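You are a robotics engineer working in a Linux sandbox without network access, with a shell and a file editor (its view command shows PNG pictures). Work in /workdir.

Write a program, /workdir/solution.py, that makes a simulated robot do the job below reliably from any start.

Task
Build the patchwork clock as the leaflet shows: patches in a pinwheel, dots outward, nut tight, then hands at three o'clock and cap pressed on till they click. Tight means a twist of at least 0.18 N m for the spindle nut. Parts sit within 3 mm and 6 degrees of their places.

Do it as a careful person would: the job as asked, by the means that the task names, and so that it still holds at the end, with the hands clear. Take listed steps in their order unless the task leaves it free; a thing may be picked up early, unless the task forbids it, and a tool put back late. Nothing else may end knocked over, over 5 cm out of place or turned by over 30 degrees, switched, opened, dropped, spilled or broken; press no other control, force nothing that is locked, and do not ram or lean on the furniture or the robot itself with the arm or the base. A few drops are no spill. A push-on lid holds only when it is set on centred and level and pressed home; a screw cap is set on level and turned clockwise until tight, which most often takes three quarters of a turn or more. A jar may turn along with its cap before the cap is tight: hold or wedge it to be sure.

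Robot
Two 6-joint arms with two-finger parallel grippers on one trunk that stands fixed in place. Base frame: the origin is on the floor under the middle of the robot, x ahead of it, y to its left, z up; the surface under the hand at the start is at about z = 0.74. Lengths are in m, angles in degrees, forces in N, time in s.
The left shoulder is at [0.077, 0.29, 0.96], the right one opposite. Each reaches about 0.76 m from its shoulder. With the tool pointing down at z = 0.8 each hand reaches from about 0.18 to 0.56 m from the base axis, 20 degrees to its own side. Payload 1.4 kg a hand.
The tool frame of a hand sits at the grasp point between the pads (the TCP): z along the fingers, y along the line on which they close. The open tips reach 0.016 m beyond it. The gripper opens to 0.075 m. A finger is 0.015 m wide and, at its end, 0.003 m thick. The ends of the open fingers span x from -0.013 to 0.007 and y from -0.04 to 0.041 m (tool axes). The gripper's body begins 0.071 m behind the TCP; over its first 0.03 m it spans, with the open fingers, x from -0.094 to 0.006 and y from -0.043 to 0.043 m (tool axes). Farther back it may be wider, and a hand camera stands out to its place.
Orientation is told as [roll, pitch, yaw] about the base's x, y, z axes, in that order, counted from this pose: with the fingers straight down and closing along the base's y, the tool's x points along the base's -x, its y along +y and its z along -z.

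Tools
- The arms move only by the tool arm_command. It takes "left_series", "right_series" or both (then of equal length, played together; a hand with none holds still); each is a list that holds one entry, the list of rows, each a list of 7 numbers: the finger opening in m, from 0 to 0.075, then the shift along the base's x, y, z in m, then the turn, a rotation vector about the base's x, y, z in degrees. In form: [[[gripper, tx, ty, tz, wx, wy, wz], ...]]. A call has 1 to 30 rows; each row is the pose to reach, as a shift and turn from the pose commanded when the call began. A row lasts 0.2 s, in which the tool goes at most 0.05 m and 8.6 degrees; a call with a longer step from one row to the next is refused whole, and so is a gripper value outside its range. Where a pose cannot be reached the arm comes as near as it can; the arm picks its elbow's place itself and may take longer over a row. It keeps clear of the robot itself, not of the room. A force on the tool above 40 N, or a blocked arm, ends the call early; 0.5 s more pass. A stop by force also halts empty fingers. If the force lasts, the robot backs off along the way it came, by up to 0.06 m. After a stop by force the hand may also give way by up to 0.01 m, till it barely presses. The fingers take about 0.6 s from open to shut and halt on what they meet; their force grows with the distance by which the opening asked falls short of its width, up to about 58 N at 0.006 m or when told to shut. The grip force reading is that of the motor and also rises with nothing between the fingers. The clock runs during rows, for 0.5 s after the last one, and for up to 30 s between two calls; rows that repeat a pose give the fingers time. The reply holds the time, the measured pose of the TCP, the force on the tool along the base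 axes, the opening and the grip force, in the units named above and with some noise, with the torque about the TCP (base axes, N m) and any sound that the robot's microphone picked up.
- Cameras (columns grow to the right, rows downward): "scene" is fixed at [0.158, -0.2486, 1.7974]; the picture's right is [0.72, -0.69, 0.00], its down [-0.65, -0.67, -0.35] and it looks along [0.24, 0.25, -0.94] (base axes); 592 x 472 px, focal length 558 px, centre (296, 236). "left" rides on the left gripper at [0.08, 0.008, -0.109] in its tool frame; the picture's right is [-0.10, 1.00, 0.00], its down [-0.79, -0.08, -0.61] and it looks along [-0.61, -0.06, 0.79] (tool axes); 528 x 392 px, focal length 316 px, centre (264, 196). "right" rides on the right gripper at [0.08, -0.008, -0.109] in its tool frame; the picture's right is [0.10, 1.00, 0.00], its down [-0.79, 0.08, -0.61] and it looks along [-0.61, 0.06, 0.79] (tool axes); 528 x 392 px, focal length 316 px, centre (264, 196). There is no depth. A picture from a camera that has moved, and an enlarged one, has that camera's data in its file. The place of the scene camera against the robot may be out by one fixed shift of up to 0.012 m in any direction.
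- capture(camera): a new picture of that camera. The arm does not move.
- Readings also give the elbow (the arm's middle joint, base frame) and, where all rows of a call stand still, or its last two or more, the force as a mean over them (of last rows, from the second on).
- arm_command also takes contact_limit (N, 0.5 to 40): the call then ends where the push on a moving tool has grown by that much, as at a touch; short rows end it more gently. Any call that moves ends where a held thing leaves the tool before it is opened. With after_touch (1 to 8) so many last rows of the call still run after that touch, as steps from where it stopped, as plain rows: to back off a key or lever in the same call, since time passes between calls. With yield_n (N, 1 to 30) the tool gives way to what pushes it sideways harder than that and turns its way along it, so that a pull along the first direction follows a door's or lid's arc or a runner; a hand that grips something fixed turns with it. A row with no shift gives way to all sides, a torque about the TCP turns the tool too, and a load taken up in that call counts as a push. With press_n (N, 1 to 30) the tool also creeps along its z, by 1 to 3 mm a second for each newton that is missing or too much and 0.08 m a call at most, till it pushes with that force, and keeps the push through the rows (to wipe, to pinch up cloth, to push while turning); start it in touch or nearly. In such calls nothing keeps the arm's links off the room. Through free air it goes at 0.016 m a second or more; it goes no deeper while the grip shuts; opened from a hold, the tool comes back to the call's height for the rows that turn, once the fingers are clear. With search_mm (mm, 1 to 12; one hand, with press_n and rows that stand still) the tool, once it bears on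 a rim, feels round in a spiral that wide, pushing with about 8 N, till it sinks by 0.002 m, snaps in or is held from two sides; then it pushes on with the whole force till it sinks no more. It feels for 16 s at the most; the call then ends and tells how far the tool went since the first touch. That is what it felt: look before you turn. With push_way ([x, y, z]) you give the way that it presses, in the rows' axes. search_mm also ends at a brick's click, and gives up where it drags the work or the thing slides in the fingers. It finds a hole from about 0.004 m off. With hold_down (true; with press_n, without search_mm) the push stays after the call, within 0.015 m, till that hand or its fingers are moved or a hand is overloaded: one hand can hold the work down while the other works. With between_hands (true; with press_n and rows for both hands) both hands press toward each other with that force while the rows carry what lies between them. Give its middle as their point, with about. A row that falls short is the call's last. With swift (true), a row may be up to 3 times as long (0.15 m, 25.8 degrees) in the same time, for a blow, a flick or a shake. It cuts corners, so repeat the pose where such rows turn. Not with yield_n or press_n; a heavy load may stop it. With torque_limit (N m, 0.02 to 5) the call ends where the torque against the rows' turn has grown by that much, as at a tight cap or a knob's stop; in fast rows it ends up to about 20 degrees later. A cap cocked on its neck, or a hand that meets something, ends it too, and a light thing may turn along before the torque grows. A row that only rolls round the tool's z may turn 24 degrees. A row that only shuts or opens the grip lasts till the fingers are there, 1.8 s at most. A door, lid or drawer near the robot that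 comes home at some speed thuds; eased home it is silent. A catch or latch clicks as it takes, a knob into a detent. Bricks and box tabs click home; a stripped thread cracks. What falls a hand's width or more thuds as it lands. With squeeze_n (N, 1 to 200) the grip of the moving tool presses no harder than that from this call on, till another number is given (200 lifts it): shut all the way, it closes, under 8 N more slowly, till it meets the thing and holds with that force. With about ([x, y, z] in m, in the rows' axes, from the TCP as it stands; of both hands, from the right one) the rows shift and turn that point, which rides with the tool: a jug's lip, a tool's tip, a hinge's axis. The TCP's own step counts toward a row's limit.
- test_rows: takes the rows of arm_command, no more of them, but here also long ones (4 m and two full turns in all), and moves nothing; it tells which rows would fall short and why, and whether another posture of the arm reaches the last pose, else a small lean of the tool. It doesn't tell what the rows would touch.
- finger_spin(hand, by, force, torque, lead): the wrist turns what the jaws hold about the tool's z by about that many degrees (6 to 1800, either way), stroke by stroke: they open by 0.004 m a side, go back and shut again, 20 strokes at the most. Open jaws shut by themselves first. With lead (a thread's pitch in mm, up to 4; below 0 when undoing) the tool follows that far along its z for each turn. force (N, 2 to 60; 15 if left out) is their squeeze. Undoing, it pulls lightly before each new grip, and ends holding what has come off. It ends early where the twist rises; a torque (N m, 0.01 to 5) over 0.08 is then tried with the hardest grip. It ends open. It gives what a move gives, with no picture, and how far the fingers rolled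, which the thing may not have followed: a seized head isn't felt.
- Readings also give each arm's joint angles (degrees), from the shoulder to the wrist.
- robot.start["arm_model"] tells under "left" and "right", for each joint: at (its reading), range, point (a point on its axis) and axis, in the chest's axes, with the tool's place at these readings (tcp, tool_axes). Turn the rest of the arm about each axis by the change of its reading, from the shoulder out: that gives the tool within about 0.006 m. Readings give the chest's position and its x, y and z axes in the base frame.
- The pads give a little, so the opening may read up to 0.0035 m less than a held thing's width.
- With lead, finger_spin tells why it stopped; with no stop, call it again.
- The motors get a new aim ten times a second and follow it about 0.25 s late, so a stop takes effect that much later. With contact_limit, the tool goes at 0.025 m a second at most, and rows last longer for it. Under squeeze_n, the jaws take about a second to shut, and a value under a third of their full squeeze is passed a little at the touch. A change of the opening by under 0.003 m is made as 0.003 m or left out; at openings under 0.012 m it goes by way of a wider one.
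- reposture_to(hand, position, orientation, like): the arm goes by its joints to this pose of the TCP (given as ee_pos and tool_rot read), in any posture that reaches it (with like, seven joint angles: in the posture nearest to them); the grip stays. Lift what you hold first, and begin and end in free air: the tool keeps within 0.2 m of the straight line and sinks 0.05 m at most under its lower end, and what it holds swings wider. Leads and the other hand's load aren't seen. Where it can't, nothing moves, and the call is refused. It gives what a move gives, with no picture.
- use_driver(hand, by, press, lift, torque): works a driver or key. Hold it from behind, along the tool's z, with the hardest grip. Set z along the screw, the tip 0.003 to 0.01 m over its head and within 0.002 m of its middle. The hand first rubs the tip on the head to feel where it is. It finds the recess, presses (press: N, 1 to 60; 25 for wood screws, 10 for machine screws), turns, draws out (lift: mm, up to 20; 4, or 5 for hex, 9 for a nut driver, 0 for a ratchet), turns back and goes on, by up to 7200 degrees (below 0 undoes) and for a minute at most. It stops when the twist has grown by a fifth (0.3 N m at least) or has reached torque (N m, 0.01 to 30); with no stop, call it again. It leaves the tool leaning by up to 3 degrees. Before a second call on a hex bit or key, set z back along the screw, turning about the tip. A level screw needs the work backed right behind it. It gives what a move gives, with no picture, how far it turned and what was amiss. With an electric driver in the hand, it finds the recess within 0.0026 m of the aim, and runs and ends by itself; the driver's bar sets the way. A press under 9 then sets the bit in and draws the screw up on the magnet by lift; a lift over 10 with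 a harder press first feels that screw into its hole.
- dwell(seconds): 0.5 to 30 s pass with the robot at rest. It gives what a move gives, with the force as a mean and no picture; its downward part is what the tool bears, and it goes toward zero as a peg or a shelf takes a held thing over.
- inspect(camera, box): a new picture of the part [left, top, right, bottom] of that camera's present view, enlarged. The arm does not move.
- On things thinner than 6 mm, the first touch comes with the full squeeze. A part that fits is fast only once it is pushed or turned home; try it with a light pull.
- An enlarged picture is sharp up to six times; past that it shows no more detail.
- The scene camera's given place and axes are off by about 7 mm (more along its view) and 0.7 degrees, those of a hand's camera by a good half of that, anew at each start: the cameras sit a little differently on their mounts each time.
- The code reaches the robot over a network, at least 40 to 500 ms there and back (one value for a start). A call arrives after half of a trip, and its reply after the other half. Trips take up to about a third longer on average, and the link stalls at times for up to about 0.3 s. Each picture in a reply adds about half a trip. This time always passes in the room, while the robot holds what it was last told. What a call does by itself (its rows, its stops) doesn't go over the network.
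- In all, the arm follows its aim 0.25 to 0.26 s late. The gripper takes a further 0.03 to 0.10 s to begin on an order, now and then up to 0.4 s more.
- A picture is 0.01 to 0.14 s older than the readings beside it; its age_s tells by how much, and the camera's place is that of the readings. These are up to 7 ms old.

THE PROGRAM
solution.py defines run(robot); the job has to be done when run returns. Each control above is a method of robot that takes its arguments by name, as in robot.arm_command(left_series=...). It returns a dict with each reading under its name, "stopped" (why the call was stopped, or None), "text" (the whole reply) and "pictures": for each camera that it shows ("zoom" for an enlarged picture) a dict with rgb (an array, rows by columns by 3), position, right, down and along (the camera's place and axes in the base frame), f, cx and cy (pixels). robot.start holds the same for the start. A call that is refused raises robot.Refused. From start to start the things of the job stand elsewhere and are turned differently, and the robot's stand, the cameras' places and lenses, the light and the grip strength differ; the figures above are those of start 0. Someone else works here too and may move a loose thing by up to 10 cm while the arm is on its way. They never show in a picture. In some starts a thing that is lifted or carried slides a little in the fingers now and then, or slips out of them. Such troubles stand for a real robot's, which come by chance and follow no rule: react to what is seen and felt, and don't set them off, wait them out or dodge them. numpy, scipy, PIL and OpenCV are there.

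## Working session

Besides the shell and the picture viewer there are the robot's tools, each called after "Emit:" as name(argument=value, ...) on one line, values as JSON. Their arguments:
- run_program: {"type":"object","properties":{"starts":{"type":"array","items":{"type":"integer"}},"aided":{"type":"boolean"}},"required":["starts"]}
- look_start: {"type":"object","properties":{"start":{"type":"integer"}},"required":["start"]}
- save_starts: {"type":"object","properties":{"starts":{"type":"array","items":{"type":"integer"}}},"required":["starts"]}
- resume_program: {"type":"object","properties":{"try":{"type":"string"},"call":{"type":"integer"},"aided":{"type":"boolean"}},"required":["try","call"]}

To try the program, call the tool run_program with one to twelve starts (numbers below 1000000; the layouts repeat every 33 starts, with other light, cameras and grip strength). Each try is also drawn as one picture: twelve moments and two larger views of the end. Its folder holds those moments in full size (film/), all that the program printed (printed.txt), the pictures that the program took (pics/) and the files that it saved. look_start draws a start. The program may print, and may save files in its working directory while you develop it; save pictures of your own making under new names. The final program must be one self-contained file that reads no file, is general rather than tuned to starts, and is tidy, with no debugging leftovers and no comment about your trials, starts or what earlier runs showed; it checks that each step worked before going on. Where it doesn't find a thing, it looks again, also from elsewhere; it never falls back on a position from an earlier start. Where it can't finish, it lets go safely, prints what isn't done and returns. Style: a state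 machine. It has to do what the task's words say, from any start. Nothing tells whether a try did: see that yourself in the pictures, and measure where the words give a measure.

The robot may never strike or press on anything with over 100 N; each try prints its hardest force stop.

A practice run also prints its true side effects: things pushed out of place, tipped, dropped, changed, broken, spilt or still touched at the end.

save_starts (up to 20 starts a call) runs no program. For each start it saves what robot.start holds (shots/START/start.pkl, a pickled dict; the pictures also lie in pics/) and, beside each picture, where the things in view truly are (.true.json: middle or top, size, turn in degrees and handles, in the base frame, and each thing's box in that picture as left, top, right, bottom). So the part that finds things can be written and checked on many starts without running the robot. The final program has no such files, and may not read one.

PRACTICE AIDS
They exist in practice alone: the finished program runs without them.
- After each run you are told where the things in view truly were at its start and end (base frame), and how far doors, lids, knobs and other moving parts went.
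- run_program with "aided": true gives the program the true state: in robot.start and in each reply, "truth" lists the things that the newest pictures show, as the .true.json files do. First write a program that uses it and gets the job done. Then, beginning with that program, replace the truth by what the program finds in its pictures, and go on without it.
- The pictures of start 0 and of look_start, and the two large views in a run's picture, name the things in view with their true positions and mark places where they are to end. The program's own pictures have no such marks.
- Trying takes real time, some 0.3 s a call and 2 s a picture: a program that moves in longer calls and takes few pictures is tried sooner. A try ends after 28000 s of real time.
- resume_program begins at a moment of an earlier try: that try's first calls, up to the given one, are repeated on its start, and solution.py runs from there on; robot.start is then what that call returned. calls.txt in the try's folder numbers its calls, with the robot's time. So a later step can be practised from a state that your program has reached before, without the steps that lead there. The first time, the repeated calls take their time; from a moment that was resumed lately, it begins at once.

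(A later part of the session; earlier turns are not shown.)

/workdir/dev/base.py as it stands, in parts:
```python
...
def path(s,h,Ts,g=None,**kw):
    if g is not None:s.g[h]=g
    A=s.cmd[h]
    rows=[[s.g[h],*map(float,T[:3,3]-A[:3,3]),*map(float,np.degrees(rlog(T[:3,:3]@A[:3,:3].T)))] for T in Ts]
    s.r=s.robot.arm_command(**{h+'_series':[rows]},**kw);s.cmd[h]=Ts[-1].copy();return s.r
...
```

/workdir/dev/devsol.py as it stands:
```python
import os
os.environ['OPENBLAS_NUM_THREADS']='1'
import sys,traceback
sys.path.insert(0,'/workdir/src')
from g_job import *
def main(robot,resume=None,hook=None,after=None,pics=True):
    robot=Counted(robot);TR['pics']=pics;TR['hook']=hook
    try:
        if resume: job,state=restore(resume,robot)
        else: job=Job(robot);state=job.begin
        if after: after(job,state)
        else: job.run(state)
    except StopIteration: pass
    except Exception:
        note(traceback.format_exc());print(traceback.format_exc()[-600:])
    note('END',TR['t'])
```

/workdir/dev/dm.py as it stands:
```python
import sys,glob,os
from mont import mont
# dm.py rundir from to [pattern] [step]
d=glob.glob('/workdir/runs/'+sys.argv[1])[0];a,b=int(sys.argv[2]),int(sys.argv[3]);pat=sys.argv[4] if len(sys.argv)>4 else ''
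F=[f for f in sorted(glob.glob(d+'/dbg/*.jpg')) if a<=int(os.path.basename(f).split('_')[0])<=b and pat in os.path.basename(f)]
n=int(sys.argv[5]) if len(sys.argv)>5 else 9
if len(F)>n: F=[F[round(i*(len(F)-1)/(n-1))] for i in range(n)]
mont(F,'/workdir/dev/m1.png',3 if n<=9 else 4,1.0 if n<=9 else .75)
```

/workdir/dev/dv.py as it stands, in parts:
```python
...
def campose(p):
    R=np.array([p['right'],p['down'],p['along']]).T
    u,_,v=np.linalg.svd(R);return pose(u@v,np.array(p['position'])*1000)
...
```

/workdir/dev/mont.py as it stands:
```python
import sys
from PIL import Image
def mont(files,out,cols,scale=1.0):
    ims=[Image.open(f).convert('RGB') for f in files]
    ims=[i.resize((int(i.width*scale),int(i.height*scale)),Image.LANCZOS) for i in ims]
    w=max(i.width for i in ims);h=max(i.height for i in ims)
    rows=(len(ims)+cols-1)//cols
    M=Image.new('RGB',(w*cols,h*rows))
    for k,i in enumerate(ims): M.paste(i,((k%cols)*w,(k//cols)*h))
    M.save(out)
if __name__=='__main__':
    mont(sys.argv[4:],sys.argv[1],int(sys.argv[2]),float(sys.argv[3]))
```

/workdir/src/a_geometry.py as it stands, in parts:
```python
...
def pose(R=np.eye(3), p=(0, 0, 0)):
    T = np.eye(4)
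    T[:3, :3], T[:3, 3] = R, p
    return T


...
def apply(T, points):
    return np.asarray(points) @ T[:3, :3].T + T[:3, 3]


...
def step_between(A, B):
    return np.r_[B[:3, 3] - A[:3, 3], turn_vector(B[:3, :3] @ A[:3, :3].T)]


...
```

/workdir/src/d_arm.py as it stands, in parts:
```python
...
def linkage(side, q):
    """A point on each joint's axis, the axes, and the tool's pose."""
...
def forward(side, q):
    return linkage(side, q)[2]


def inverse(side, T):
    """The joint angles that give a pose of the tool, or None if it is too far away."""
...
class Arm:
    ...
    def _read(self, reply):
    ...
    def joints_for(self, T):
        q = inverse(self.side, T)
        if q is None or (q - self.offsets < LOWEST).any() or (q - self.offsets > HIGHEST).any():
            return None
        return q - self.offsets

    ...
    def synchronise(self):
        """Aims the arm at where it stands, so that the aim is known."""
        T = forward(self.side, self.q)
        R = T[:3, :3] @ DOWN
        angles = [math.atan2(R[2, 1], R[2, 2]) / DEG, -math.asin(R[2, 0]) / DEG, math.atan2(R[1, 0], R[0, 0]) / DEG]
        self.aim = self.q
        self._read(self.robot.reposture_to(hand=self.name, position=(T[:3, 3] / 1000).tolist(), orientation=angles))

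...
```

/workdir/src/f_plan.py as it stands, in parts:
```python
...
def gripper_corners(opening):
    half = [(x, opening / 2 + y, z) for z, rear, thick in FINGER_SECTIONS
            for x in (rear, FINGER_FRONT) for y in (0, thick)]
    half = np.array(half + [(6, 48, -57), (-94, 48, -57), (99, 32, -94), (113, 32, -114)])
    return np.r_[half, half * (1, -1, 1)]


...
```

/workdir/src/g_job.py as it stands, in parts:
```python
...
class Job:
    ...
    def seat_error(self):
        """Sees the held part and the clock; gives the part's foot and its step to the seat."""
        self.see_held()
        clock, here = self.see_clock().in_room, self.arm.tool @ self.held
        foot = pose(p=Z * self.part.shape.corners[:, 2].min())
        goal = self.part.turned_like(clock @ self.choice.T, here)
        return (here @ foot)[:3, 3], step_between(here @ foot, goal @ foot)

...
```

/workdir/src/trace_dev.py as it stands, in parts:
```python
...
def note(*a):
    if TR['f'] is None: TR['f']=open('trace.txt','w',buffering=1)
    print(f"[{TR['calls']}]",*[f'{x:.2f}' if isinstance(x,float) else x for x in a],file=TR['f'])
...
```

```bash
cd /workdir/dev; cat > k4.py <<'E'
from dv import *
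import json
def ray(f,px):
    p=json.load(open(f));C=campose(p);return C[:3,3],C[:3,:3]@np.r_[(np.array(px)-(p['cx'],p['cy']))/p['f'],1]
d='/workdir/runs/016_start0/pics/'
L=[ray(d+'000_scene.json',(145,323)),ray(d+'256_left.json',(264,202)),ray(d+'259_left.json',(420,210))]
for o,r in L: print(o,r,[ (z,round(o[0]+r[0]/r[2]*(z-o[2]))) for z in (740,800,850,880,900,920)])
E
python3 k4.py; python3 -c "
from PIL import Image
import glob
f=sorted(glob.glob('/workdir/runs/016_start7/film/*'));print(f[-3:]);print(Image.open(f[-1]).size)"
```

```text
['/workdir/runs/016_start7/film/09_662s.png', '/workdir/runs/016_start7/film/10_774s.png', '/workdir/runs/016_start7/film/11_895s.png']
(640, 400)Traceback (most recent call last):
  File "/workdir/dev/k4.py", line 6, in <module>
    L=[ray(d+'000_scene.json',(145,323)),ray(d+'256_left.json',(264,202)),ray(d+'259_left.json',(420,210))]
                                                                          ~~~^^^^^^^^^^^^^^^^^^^^^^^^^^^^^
  File "/workdir/dev/k4.py", line 4, in ray
    p=json.load(open(f));C=campose(p);return C[:3,3],C[:3,:3]@np.r_[(np.array(px)-(p['cx'],p['cy']))/p['f'],1]
                ~~~~^^^
FileNotFoundError: [Errno 2] No such file or directory: '/workdir/runs/016_start0/pics/259_left.json'
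```

View /workdir/runs/016_start7/film.png

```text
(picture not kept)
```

```bash
cd /workdir/dev; sed -i 's/259_left/259_right/' k4.py; python3 k4.py; grep -m1 -h "meet the robot" ../runs/016_start7/trace.txt; cat > ../solution.py <<'E'
import sys; sys.path.insert(0,'/workdir/dev')
from devsol import *
import re
def after(job,state):
    arm=job.arms[0];arm.synchronise();rng=np.random.default_rng(0);out=[]
    for k in range(110):
        y=rng.uniform(-120,350);z=rng.choice([760,780,800,830,860,900,940]);head=math.atan2(y-300,200)/DEG
        R=rz(head+rng.uniform(-100,100))@ry(-rng.uniform(-20,30))@DOWN
        start=forward(1,arm.aim);Ts=[pose(R,(380,y,960))]+[pose(R,(x,y,z)) for x in np.arange(380,180,-7.)]
        Ts=list(itertools.takewhile(lambda T:arm.joints_for(T) is not None,Ts))
        if len(Ts)<5: continue
        rows=[[.04,*(s[:3]/1000).tolist(),*s[3:].tolist()] for s in (step_between(start,T) for T in Ts)]
        try: r=job.robot.test_rows(left_series=[rows])
        except job.robot.Refused as e: note(e);continue
        out.append((Ts,r['text']))
    pickle.dump(out,open('body.pkl','wb'));note(out[0][1][:900])
def run(robot): main(robot,after=after)
E
```

```text
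[708]    TEXT left hand out of reach, approached as far as the arm can: row 5 (row 5: the arm would meet the robot's body; short by 0.003 m and 0.0 degrees)Traceback (most recent call last):
  File "/workdir/dev/k4.py", line 6, in <module>
    L=[ray(d+'000_scene.json',(145,323)),ray(d+'256_left.json',(264,202)),ray(d+'259_right.json',(420,210))]
                                                                          ~~~^^^^^^^^^^^^^^^^^^^^^^^^^^^^^^
  File "/workdir/dev/k4.py", line 4, in ray
    p=json.load(open(f));C=campose(p);return C[:3,3],C[:3,:3]@np.r_[(np.array(px)-(p['cx'],p['cy']))/p['f'],1]
                ~~~~^^^
FileNotFoundError: [Errno 2] No such file or directory: '/workdir/runs/016_start0/pics/259_right.json'
```

Emit:
run_program(starts=[1])

```text
start 1: the program ran to its end; ended at 22 s after 80 calls; force stops 0; side effects: none; picture: runs/017_start1/film.png
truly, at the start (base frame, m): clock board middle [0.443, -0.009, 0.782], turned -89.0 degrees; clock patch middle [0.357, 0.148, 0.756], turned 98.0 degrees; clock patch middle [0.36, 0.234, 0.757], turned -36.0 degrees; clock patch middle [0.574, 0.178, 0.756], turned -179.0 degrees; clock patch middle [0.576, 0.283, 0.756], turned 41.0 degrees; hour strip middle [0.562, -0.136, 0.753], turned -87.0 degrees; hour strip middle [0.55, -0.202, 0.753], turned -90.0 degrees; hour strip middle [0.558, -0.284, 0.753], turned 58.0 degrees; hour strip middle [0.476, -0.258, 0.753], turned -86.0 degrees; centre square middle [0.423, -0.128, 0.755], turned 49.0 degrees; spindle nut middle [0.458, -0.204, 0.75], turned 125.0 degrees; hour hand middle [0.381, -0.182, 0.757], turned 166.0 degrees; minute hand middle [0.28, -0.267, 0.744], turned -141.0 degrees; clock parts board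 middle [0.48, -0.23, 0.746], turned -90.0 degrees; patch board middle [0.465, 0.215, 0.743], turned -90.0 degrees
truly, at the end (base frame, m): clock board middle [0.443, -0.009, 0.782], turned -89.0 degrees; clock patch middle [0.357, 0.148, 0.756], turned 98.0 degrees; clock patch middle [0.36, 0.234, 0.757], turned -36.0 degrees; clock patch middle [0.574, 0.178, 0.756], turned -179.0 degrees; clock patch middle [0.576, 0.283, 0.756], turned 41.0 degrees; hour strip middle [0.562, -0.136, 0.753], turned -87.0 degrees; hour strip middle [0.55, -0.202, 0.753], turned -90.0 degrees; hour strip middle [0.558, -0.284, 0.753], turned 58.0 degrees; hour strip middle [0.476, -0.258, 0.753], turned -86.0 degrees; centre square middle [0.423, -0.128, 0.755], turned 49.0 degrees; spindle nut middle [0.458, -0.204, 0.75], turned 125.0 degrees; hour hand middle [0.381, -0.182, 0.757], turned 166.0 degrees; minute hand middle [0.28, -0.267, 0.744], turned -141.0 degrees; clock parts board middle [0.48, -0.23, 0.746], turned -90.0 degrees; patch board middle [0.465, 0.215, 0.743], turned -90.0 degrees
```

```bash
cd /workdir/dev; ls ../runs/016_start0/pics | grep -E "^25[5-9].*png"; sed -i "s/,ray(d+'259_right.json',(420,210))//" k4.py; python3 k4.py; cut -c1-900 ../runs/017_start1/trace.txt | head -4
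```

```text
256_left.png
257_zoom.png
[ 158.  -248.6 1797.4] [-0.05  0.34 -0.99] [(740, 103), (800, 106), (850, 109), (880, 110), (900, 111), (920, 112)]
[438.9 217.9 879.3] [-0.02 -0.9  -0.45] [(740, 432), (800, 435), (850, 438), (880, 439), (900, 440), (920, 441)]
[80] left hand would fall short: row 18, 19, 20, 21, 22, 23, 24, 25, 26, 27, 28, 29, 30 (row 18: the arm would meet the robot's body; short by 0.006 m and 0.0 degrees; no clear posture reaches the last pose from here)
[80] END 0.90
```

```bash
cd /workdir/dev; cat > k4.py <<'E'
from dv import *
from g_job import *
import json,re
def ray(f,px):
    p=json.load(open(f));C=campose(p);return C[:3,3],C[:3,:3]@np.r_[(np.array(px)-(p['cx'],p['cy']))/p['f'],1]
d='/workdir/runs/016_start0/pics/'
f=[f for f in sorted(glob.glob(d+'*left.json')) if json.load(open(f))['position'][0]<.17 and json.load(open(f))['position'][2]<.95][0];print(f)
for o,r in [ray(d+'000_scene.json',(145,323)),ray(f,(264,202))]: print(o,r,[ (z,round(o[0]+r[0]/r[2]*(z-o[2]))) for z in (740,760,800,850,880,900,920)])
for Ts,t in pickle.load(open('/workdir/runs/017_start1/body.pkl','rb')):
    m=re.search(r'row (\d+): ([^;]*); short by ([\d.]+)',t);k=int(m[1])-1 if m else -1;T=Ts[k]
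    c=apply(T,gripper_corners(40));i=c[:,0].argmin();q=inverse(1,T);P=linkage(1,q)[0]
    if m or c[i,0]<150: print('HIT' if m else 'ok ',T[:3,3].round(),c[i].round(),gripper_corners(40)[i],m[2][-12:] if m else '')
E
python3 k4.py
```

```text
/workdir/runs/016_start0/pics/290_left.json
[ 158.  -248.6 1797.4] [-0.05  0.34 -0.99] [(740, 103), (760, 104), (800, 106), (850, 109), (880, 110), (900, 111), (920, 112)]
[131.6 -79.4 893.4] [ 0.7  -0.06 -0.71] [(740, 284), (760, 265), (800, 225), (850, 175), (880, 145), (900, 125), (920, 105)]
HIT [268. 179. 830.] [158. 122. 868.] [-90. -61. -71.] robot's body
HIT [219. 262. 780.] [148. 147. 872.] [ 113.   32. -114.] robot's body
HIT [198. 223. 860.] [109. 103. 926.] [ 113.   32. -114.] robot's body
ok  [184. 223. 900.] [ 80. 144. 999.] [ 113.   32. -114.] 
ok  [233.  60. 860.] [108. -36. 905.] [ 113.   32. -114.] 
ok  [184. 202. 940.] [  68.  211. 1055.] [ 113.   32. -114.] 
HIT [282.  26. 800.] [130.  -7. 851.] [ 113.   32. -114.] robot's body
HIT [212. 159. 830.] [103. 267. 887.] [ 113.  -32. -114.] robot's body
HIT [226. 271. 800.] [124. 385. 859.] [ 113.  -32. -114.] robot's body
HIT [226. 176. 900.] [ 93. 259. 948.] [ 113.  -32. -114.] robot's body
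ok  [184. 115. 940.] [  86.  210. 1030.] [ 113.  -32. -114.] 
HIT [240. 348. 860.] [ 95. 366. 934.] [ 113.   32. -114.] robot's body
ok  [184. 114. 940.] [  50.  175. 1010.] [ 113.  -32. -114.] 
HIT [303.  75. 780.] [148.  59. 831.] [ 113.  -32. -114.] robot's body
ok  [184. -66. 900.] [ 29. -56. 952.] [ 113.  -32. -114.] 
ok  [184. 335. 940.] [118. 303. 999.] [  6.5  61.  -71. ] 
HIT [226. 330. 760.] [125. 450. 806.] [ 113.  -32. -114.] robot's body
HIT [198. 298. 800.] [101. 274. 929.] [ 113.  -32. -114.] robot's body
ok  [184. 257. 900.] [ 124.  172. 1026.] [ 113.   32. -114.] 
HIT [191. 133. 860.] [ 118.  103. 1003.] [ 113.   32. -114.] robot's body
HIT [198. 218. 800.] [ 75. 185. 902.] [ 113.   32. -114.] robot's body
HIT [226. 317. 760.] [161. 341. 823.] [  6.5 -61.  -71. ] robot's body
HIT [198. -89. 860.] [130. -64. 919.] [  6.5 -61.  -71. ] robot's body
HIT [219. 144. 800.] [158. 137. 871.] [  6.5 -61.  -71. ] robot's body
HIT [219. 297. 780.] [160. 282. 851.] [  6.5 -61.  -71. ] robot's body
HIT [282. 155. 780.] [136. 188. 847.] [ 113.  -32. -114.] robot's body
HIT [212. 143. 830.] [103. 246. 896.] [ 113.  -32. -114.] robot's body
HIT [212. 174. 800.] [129.  96. 917.] [ 113.   32. -114.] robot's body
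ok  [184. 267. 900.] [ 120.  227. 1045.] [ 113.   32. -114.] 
HIT [240.  52. 800.] [146.  44. 889.] [-90. -61. -71.] robot's body
HIT [198. 286. 860.] [134. 197. 929.] [-90. -61. -71.] robot's body
HIT [219.  82. 800.] [ 99.  -3. 872.] [ 113.   32. -114.] robot's body
HIT [205.  25. 830.] [135. -18. 931.] [-90. -61. -71.] robot's body
HIT [282. 294. 780.] [135. 351. 823.] [ 113.  -32. -114.] robot's body
HIT [212.  28. 830.] [133.   9. 931.] [-90. -61. -71.] robot's body
HIT [226. 262. 780.] [160. 235. 841.] [  6.5  61.  -71. ] robot's body
HIT [198. 232. 860.] [114. 173. 988.] [ 113.   32. -114.] robot's body
HIT [184.  66. 860.] [ 59.  24. 957.] [ 113.   32. -114.] robot's body
ok  [184. 152. 900.] [  61.  189. 1001.] [ 113.  -32. -114.] 
ok  [184.  30. 900.] [ 98.  -7. 990.] [-90. -61. -71.] 
HIT [191. -28. 860.] [ 51.  41. 907.] [ 113.  -32. -114.] robot's body
HIT [198. -86. 860.] [104.  25. 935.] [ 113.  -32. -114.] robot's body
HIT [219. -79. 800.] [154. -52. 862.] [  6.5 -61.  -71. ] robot's body
ok  [184. 102. 860.] [ 30. 111. 914.] [ 113.   32. -114.] 
HIT [198. 197. 860.] [108. 307. 940.] [ 113.  -32. -114.] robot's body
HIT [205. 152. 830.] [137. 100. 928.] [-90. -61. -71.] robot's body
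HIT [205. 110. 830.] [133.  84. 935.] [-90. -61. -71.] robot's body
HIT [226. 256. 940.] [  77.  266. 1007.] [ 113.  -32. -114.] robot's body
ok  [184. 163. 900.] [ 110.  128. 1042.] [ 113.   32. -114.] 
HIT [191. 272. 860.] [ 84. 300. 981.] [ 113.  -32. -114.] robot's body
HIT [198. 347. 800.] [ 79. 358. 912.] [ 113.   32. -114.] robot's body
HIT [184. 292. 900.] [121. 312. 967.] [  6.5 -61.  -71. ] robot's body
ok  [184. 251. 940.] [  65.  340. 1009.] [ 113.  -32. -114.] 
HIT [198. 230. 760.] [120. 184. 897.] [ 113.   32. -114.] robot's body
HIT [226. 211. 800.] [151.  80. 863.] [ 113.   32. -114.] robot's body
ok  [212.  79. 900.] [ 85. -14. 946.] [ 113.   32. -114.] 
HIT [198. 117. 830.] [ 86.  63. 936.] [ 113.   32. -114.] robot's body
ok  [184. 286. 900.] [  83.  251. 1024.] [ 113.   32. -114.] 
HIT [198. 241. 860.] [125. 159. 930.] [-90. -61. -71.] robot's body
HIT [219.  79. 800.] [141.  62. 882.] [-88. -56. -48.] robot's body
HIT [191. 202. 860.] [ 53. 133. 916.] [ 113.   32. -114.] robot's body
ok  [184. 154. 830.] [ 53. 172. 926.] [ 113.   32. -114.] 
HIT [296. 268. 760.] [149. 243. 827.] [ 113.  -32. -114.] robot's body
HIT [212. 349. 780.] [118. 418. 895.] [ 113.  -32. -114.] robot's body
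HIT [205. 234. 800.] [ 77. 272. 894.] [ 113.  -32. -114.] robot's body
HIT [212. 286. 900.] [  87.  299. 1005.] [ 113.   32. -114.] robot's body
ok  [184. 302. 940.] [  82.  259. 1061.] [ 113.   32. -114.] 
HIT [205.  35. 860.] [116. -17. 939.] [-90. -61. -71.] robot's body
HIT [219. 251. 760.] [144. 359. 857.] [ 113.  -32. -114.] robot's body
ok  [184. 184. 900.] [ 87. 121. 958.] [-90. -61. -71.] 
HIT [198. 150. 860.] [ 89. 264. 903.] [ 113.  -32. -114.] robot's body
HIT [282. 314. 760.] [142. 292. 841.] [ 113.   32. -114.] robot's body
HIT [226. -56. 780.] [ 156. -114.  873.] [-90. -61. -71.] robot's body
HIT [247. 304. 780.] [130. 398. 846.] [ 113.  -32. -114.] robot's body
HIT [219. 339. 760.] [144. 435. 869.] [ 113.  -32. -114.] robot's body
ok  [184.  65. 900.] [ 49.  97. 988.] [ 113.   32. -114.] 
HIT [240. 221. 780.] [157. 147. 847.] [-90. -61. -71.] robot's body
ok  [184. 124. 900.] [ 70.  92. 954.] [-90. -61. -71.] 
HIT [226. 324. 800.] [125. 438. 862.] [ 113.  -32. -114.] robot's body
```

```bash
cd /workdir; f(){ dev/tr $1 $2 $3 " seat \[|seating|stalled" | sed -E 's/ clock .*//; s/ seat//; s/gap [-0-9.]+ //'; }; f 016_start7 280 323; f 016_start7 530 577;  f 016_start2 230 281
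```

```text
[280] [-2.37 1.32 -7.74 -0.26 1.62 -0.21] F [1. -0.7 0.7]
[283] [0.77 -0.1 -7.5 -0.37 -0.94 0.08] F [0.1 1.2 0.4]
[286] [0.27 0.26 -7.4 -0.21 -0.72 0.04] F [0.5 -0.4 -0.3]
[289] [0.1 -0.07 -6.71 -0.25 -0.75 0.03] F [0.4 0.2 0.2]
[292] [-0.68 0.39 -5.56 -0.4 -0.68 0.04] F [-3.2 2.5 0.3]
[295] [0.43 -0.33 -5.62 -0.63 -0.89 0.05] F [-2.6 1.9 0.]
[298] [0.11 -0.07 -5.67 -0.51 -0.88 0.01] F [-1.4 0.4 -0.4]
[301] [-0.38 0.29 -5.14 -0.44 -0.8 -0.01] F [-1. 0.6 0.5]
[304] [-0.44 0.27 -5.1 -0.52 -0.82 -0.] F [-1.2 0.7 0.4]
[307] [-0.34 0.25 -5.11 -0.46 -0.83 -0.] F [0.8 -0.4 -0.1]
[310] [-0.36 0.29 -5.13 -0.47 -0.83 0.] F [-0.2 -0.1 -0.1]
[313] [-0.36 0.3 -5.13 -0.46 -0.85 -0.01] F [-2.3 1.6 1.1]
[316] [-0.35 0.28 -5.14 -0.52 -0.89 -0.02] F [-2.7 2.2 0.2]
[319] [-0.36 0.29 -5.11 -0.46 -0.88 -0.01] F [-2.4 2.4 0.2]
[322] [-0.35 0.28 -5.13 -0.49 -0.89 -0.02] F [-3.3 1.3 1.3]
[322] stalled
[531] [-1.85 0.25 -20.96 0.1 0.58 -0.14] F [2.7 -0.9 0.4]
[534] [1.45 -0.85 -10.59 -0.27 -0.45 -0.12] F [-1.1 0.1 -0.6]
[537] [-0.14 -0.16 -10.6 -0.13 -0.12 -0.07] F [-1.1 0.9 0.2]
[540] [-0.07 0.06 -9.88 -0.06 -0.19 -0.07] F [0.5 -0.1 0.7]
[543] [-0.77 0.45 -8.96 -0.06 -0.03 -0.14] F [-2.5 1.4 -0.6]
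[546] [-0.01 0.15 -8.95 -0.09 -0.24 -0.11] F [0.2 0.6 -0.1]
[549] [0.34 -0.22 -6.52 -0.18 -0.35 -0.12] F [-1.4 0.8 1.]
[552] [0.54 -0.18 -4.36 -0.39 -0.39 -0.12] F [-0.1 -0.4 0.]
[555] [-0.05 0.15 -2.51 -0.32 -0.28 -0.13] F [2.3 -0.4 0.5]
[558] [0.02 0.14 -0.87 -0.27 -0.06 -0.12] F [1.9 0.3 2.9]
[561] [0.05 0.14 -0.88 -0.29 -0.06 -0.14] F [2.6 -0.2 2.1]
[564] [0.01 0.13 -0.84 -0.27 -0.03 -0.13] F [-2.9 1. 1.8]
[567] [0.04 0.16 -0.91 -0.34 -0.01 -0.15] F [0.3 -1. 2.6]
[570] [0.02 0.12 -0.84 -0.28 -0. -0.14] F [1.6 -0.6 2.5]
[573] [0.04 0.14 -0.86 -0.29 -0.01 -0.13] F [1.1 -1.1 3.1]
[576] [0.01 0.12 -0.84 -0.29 0.02 -0.15] F [1.1 -1.1 1.5]
[576] stalled
[232] [-2.07 1.33 -18.19 0.09 0.48 0.32] F [3.5 1.2 1.9]
[235] [-1.43 0.71 -18.17 -0.15 0.24 0.28] F [1.8 2.2 0.3]
[238] [-1.19 -0.76 -17.68 -0.74 0.78 0.26] F [-0.5 -1.4 4.2]
[241] [-1.23 -0.79 -17.71 -0.79 1. 0.26] F [1.4 0.9 4.7]
[244] [-1.26 -0.81 -17.7 -0.82 1.01 0.25] F [3.3 2.6 4.9]
[247] [-1.3 -0.86 -17.62 -0.9 1.14 0.25] F [2.2 0.5 4.6]
[250] [-1.82 -1.04 -15.19 -1.17 5.6 0.14] F [2.6 1.7 4.6]
[253] [-3.24 -1.71 -17.25 -1.55 1.81 0.17] F [6.7 6.1 3.5]
[256] [-1.57 -0.81 -17.77 -0.26 1.34 0.18] F [-3.6 -2.8 1.8]
[259] [-4.24 -0.57 -8.88 -2.12 18.24 -0.12] F [3.7 3.2 2.4]
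[262] [-1.19 -1.69 -2.88 -10.86 4.61 1.2] F [6. 0.6 19.2]
[265] [-0.59 -0.85 -4.26 -10. 4.54 1.2] F [6.9 1.1 17.8]
[268] [-0.13 -0.65 -4.44 -9.58 4.4 1.19] F [1.8 -2.3 15.]
[271] [-0.2 -0.6 -4.45 -9.95 4.64 1.21] F [2.4 -1.5 12.9]
[274] [-0.16 -0.53 -4.44 -9.09 4.25 1.25] F [0.9 -3.3 17.5]
[277] [-0.16 -0.59 -4.41 -9.04 4.4 1.24] F [0.7 -2.6 14.2]
[280] [-0.22 -0.73 -4.4 -9.6 4.84 1.22] F [2. -2.6 12.9]
[280] stalled
```

```bash
cd /workdir; dev/tr 016_start2 196 232 "plan|seating|held"; python3 dev/dm.py 016_start2 240 263 "" 6
```

```text
[196] STATE plan t 234.90
[196] plan right 1.59 open 38.60 [0.26 -0. 17.89] q [20.52 69.22 43.05 71.74 -5.77 -110.11] pitch 6.00
[210] held 0.83 0.70 [0.1 -0.07 -0.68 0.64 -0.55 -0.3] w 21.80
[210] seating right 0.40 open 38.80 [-40.5 0. 0.]
[212] held 0.84 0.71 [-0.06 0.24 0.44 -1.11 0.74 -0.2] w 21.80
[213] held 0.88 0.71 [-0.01 -0.03 0.06 0. -0.06 0.1] w 21.80
[216] held 0.84 0.71 [0.02 0. -0.04 -0.23 0.04 0.08] w 21.80
[219] held 0.82 0.71 [-0.01 -0.02 -0.03 0.12 0.01 0.01] w 21.80
[222] held 0.82 0.71 [-0.1 0.02 0.15 -0.08 -0.11 -0.01] w 21.80
[225] held 0.83 0.71 [0.03 -0.01 -0.06 0.17 -0.07 -0.05] w 21.80
[228] held 0.82 0.71 [0.09 -0.02 -0.17 0.04 -0.01 0.01] w 21.80
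[231] held 0.83 0.71 [0.01 -0.04 -0.02 0.16 -0.04 0.03] w 21.80
```

View /workdir/dev/m1.png

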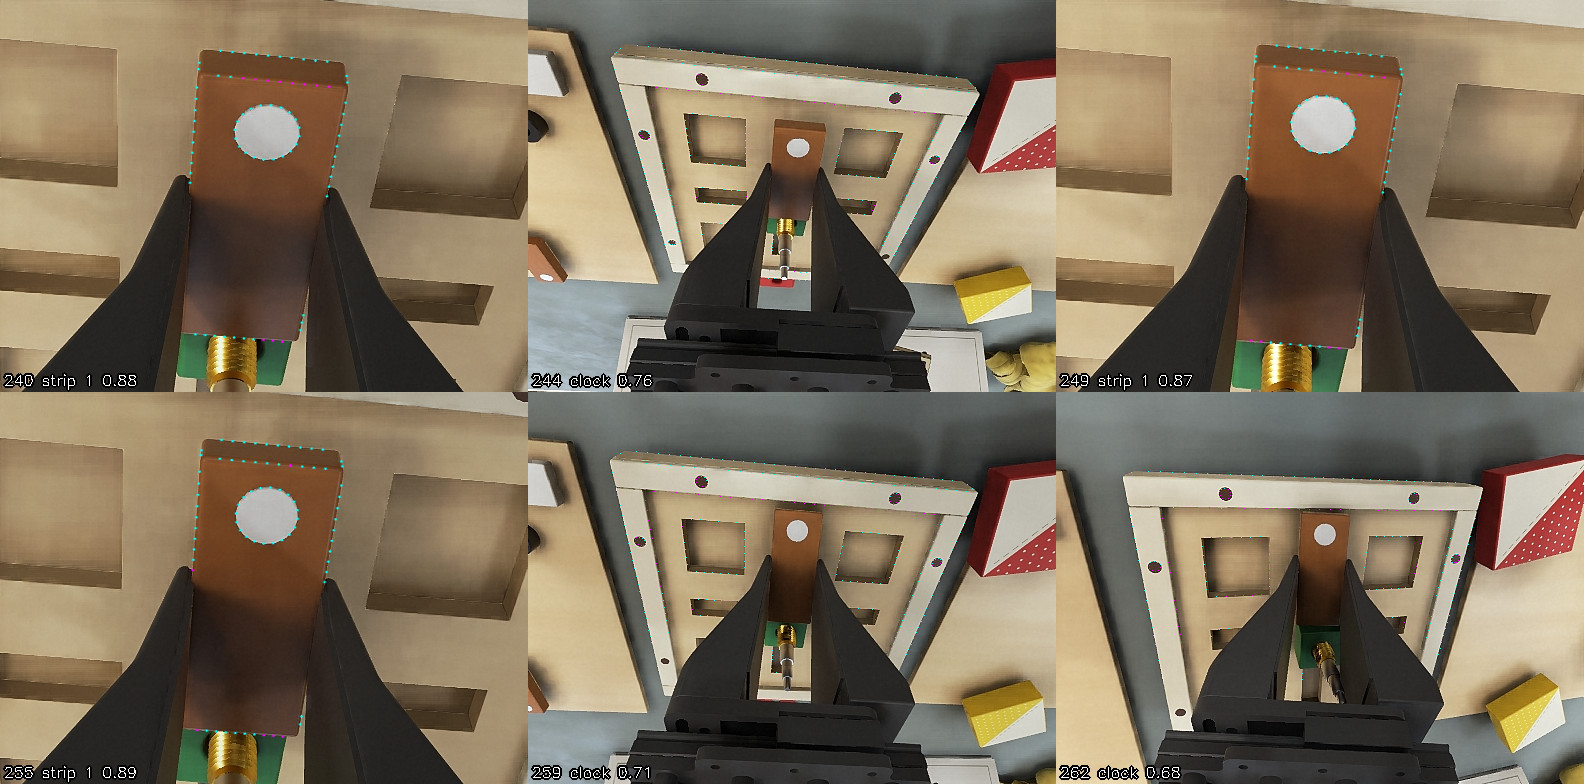

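```bash
cd /workdir; ls runs/016_start7/ck | tr '\n' ' ' | cut -c1-900; cat > solution.py <<'E'
import sys; sys.path.insert(0,'/workdir/dev')
from devsol import *
def after(job,state):
    arm=job.arm;note('err',job.seat_error()[1],job.bench.clock[:3,3],arm.q-arm.aim)
    r=job.robot.arm_command(**{arm.name+'_series':[[[0,0,0,0,0,0,0]]*5]},press_n=4,search_mm=3,push_way=[0,0,-1])
    arm._read(r);note('t',r['time_s'],r['stopped'],arm.force,arm.q-arm.aim)
    note('err',job.seat_error()[1],job.bench.clock[:3,3])
    arm._read(job.robot.dwell(seconds=1));note(arm.force,arm.q-arm.aim)
    arm.synchronise();note('err',job.seat_error()[1],job.bench.clock[:3,3],arm.force)
def run(robot): main(robot,resume='/workdir/runs/016_start7/ck/0322_release.pkl',after=after)
E
```

```text
0000_begin.pkl 0004_calibrate.pkl 0033_survey.pkl 0064_approach.pkl 0064_choose.pkl 0064_plan.pkl 0069_pick.pkl 0082_carry.pkl 0082_seat.pkl 0137_release.pkl 0142_approach.pkl 0142_choose.pkl 0142_plan.pkl 0145_pick.pkl 0160_carry.pkl 0160_seat.pkl 0188_release.pkl 0193_approach.pkl 0193_choose.pkl 0193_plan.pkl 0196_pick.pkl 0223_carry.pkl 0223_set_down.pkl 0230_approach.pkl 0230_choose.pkl 0230_plan.pkl 0234_pick.pkl 0243_carry.pkl 0243_seat.pkl 0322_release.pkl 0327_approach.pkl 0327_choose.pkl 0327_plan.pkl 0331_pick.pkl 0350_carry.pkl 0350_set_down.pkl 0356_approach.pkl 0356_choose.pkl 0356_plan.pkl 0360_pick.pkl 0371_carry.pkl 0371_seat.pkl 0420_release.pkl 0425_approach.pkl 0425_choose.pkl 0425_plan.pkl 0429_pick.pkl 0454_carry.pkl 0454_seat.pkl 0498_release.pkl 0503_approach.pkl 0503_choose.pkl 0503_plan.pkl 0507_pick.pkl 0524_carry.pkl 0524_seat.pkl 0576_release.pkl 0581_approac
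```

Emit:
resume_program(try="016_start7", call=322)

```text
start 7: the program ran to its end; ended at 410 s after 9 calls; force stops 0; side effects: clock strip0 is still touched; picture: runs/018_start7/film.png
truly, at the start (base frame, m): clock board middle [0.49, 0.052, 0.782], turned -82.0 degrees; clock patch middle [0.456, 0.204, 0.758], turned -132.0 degrees; clock patch middle [0.43, 0.304, 0.758], turned -27.0 degrees; clock patch middle [0.645, 0.223, 0.752], turned -48.0 degrees; clock patch middle [0.633, 0.309, 0.752], turned 86.0 degrees; hour strip middle [0.629, -0.086, 0.753], turned -59.0 degrees; hour strip middle [0.6, -0.152, 0.753], turned -90.0 degrees; hour strip middle [0.6, -0.208, 0.753], turned -90.0 degrees; hour strip middle [0.584, -0.29, 0.753], turned 20.0 degrees; centre square middle [0.49, -0.283, 0.755], turned -165.0 degrees; spindle nut middle [0.49, -0.199, 0.75], turned -17.0 degrees; hour hand middle [0.449, -0.158, 0.757], turned -176.0 degrees; minute hand middle [0.44, -0.207, 0.759], turned 68.0 degrees; spindle cap middle [0.53, -0.244, 0.752], turned 18.0 degrees; patch board middle [0.515, 0.265, 0.743], turned -90.0 degrees; clock parts board middle [0.53, -0.18, 0.746], turned -90.0 degrees
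truly, at the end (base frame, m): clock board middle [0.49, 0.052, 0.782], turned -82.0 degrees; clock patch middle [0.456, 0.204, 0.758], turned -132.0 degrees; clock patch middle [0.43, 0.304, 0.758], turned -27.0 degrees; clock patch middle [0.645, 0.223, 0.752], turned -48.0 degrees; clock patch middle [0.633, 0.309, 0.752], turned 86.0 degrees; hour strip middle [0.438, 0.045, 0.771], turned 98.0 degrees; hour strip middle [0.518, 0.056, 0.771], turned -82.0 degrees; hour strip middle [0.6, -0.208, 0.753], turned -90.0 degrees; hour strip middle [0.584, -0.29, 0.753], turned 20.0 degrees; centre square middle [0.478, 0.05, 0.779], turned -172.0 degrees; spindle nut middle [0.49, -0.199, 0.75], turned -17.0 degrees; hour hand middle [0.449, -0.158, 0.757], turned -176.0 degrees; minute hand middle [0.44, -0.207, 0.759], turned 68.0 degrees; spindle cap middle [0.53, -0.244, 0.752], turned 18.0 degrees; patch board middle [0.515, 0.265, 0.743], turned -90.0 degrees; clock parts board middle [0.53, -0.18, 0.746], turned -90.0 degrees
```

```bash
cd /workdir; ls runs | tail -1; cat runs/018*/trace.txt | cut -c1-400
```

```text
018_start7
[323]   held 0.87 0.71 [-0.02 -0.01  0.03  0.01 -0.03  0.02] w 21.40
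[324] err [-0.39  0.3  -5.1  -0.48 -0.87  0.03] [479.06  48.98 770.28] [-0.04 -0.19  0.    0.04 -0.02  0.09]
[325]    TEXT the left tool went since the first touch: [-0.0002, 0.0, -0.0046]
[325] t 405.50 None [-5.6  4.5  5.8] [-0.11  0.27  0.38 -0.76 -0.09  0.18]
[326]   held 0.83 0.60 [-0.46 -0.05  0.44  0.45 -1.1  -0.1 ] w 21.40
[327] err [-0.67  0.2  -0.14 -0.14  0.15 -0.02] [478.85  48.15 769.59]
[328] [-5.8  3.5  5.3] [-0.11  0.27  0.38 -0.76 -0.09  0.18]
[330]   held 0.88 0.62 [-0.2   0.09 -0.35 -0.28 -1.17 -0.15] w 21.40
[331] err [-0.94  0.03 -0.49 -0.57  1.27 -0.2 ] [479.19  48.72 770.29] [0.1 0.2 3.6]
[331] END 409.30
```

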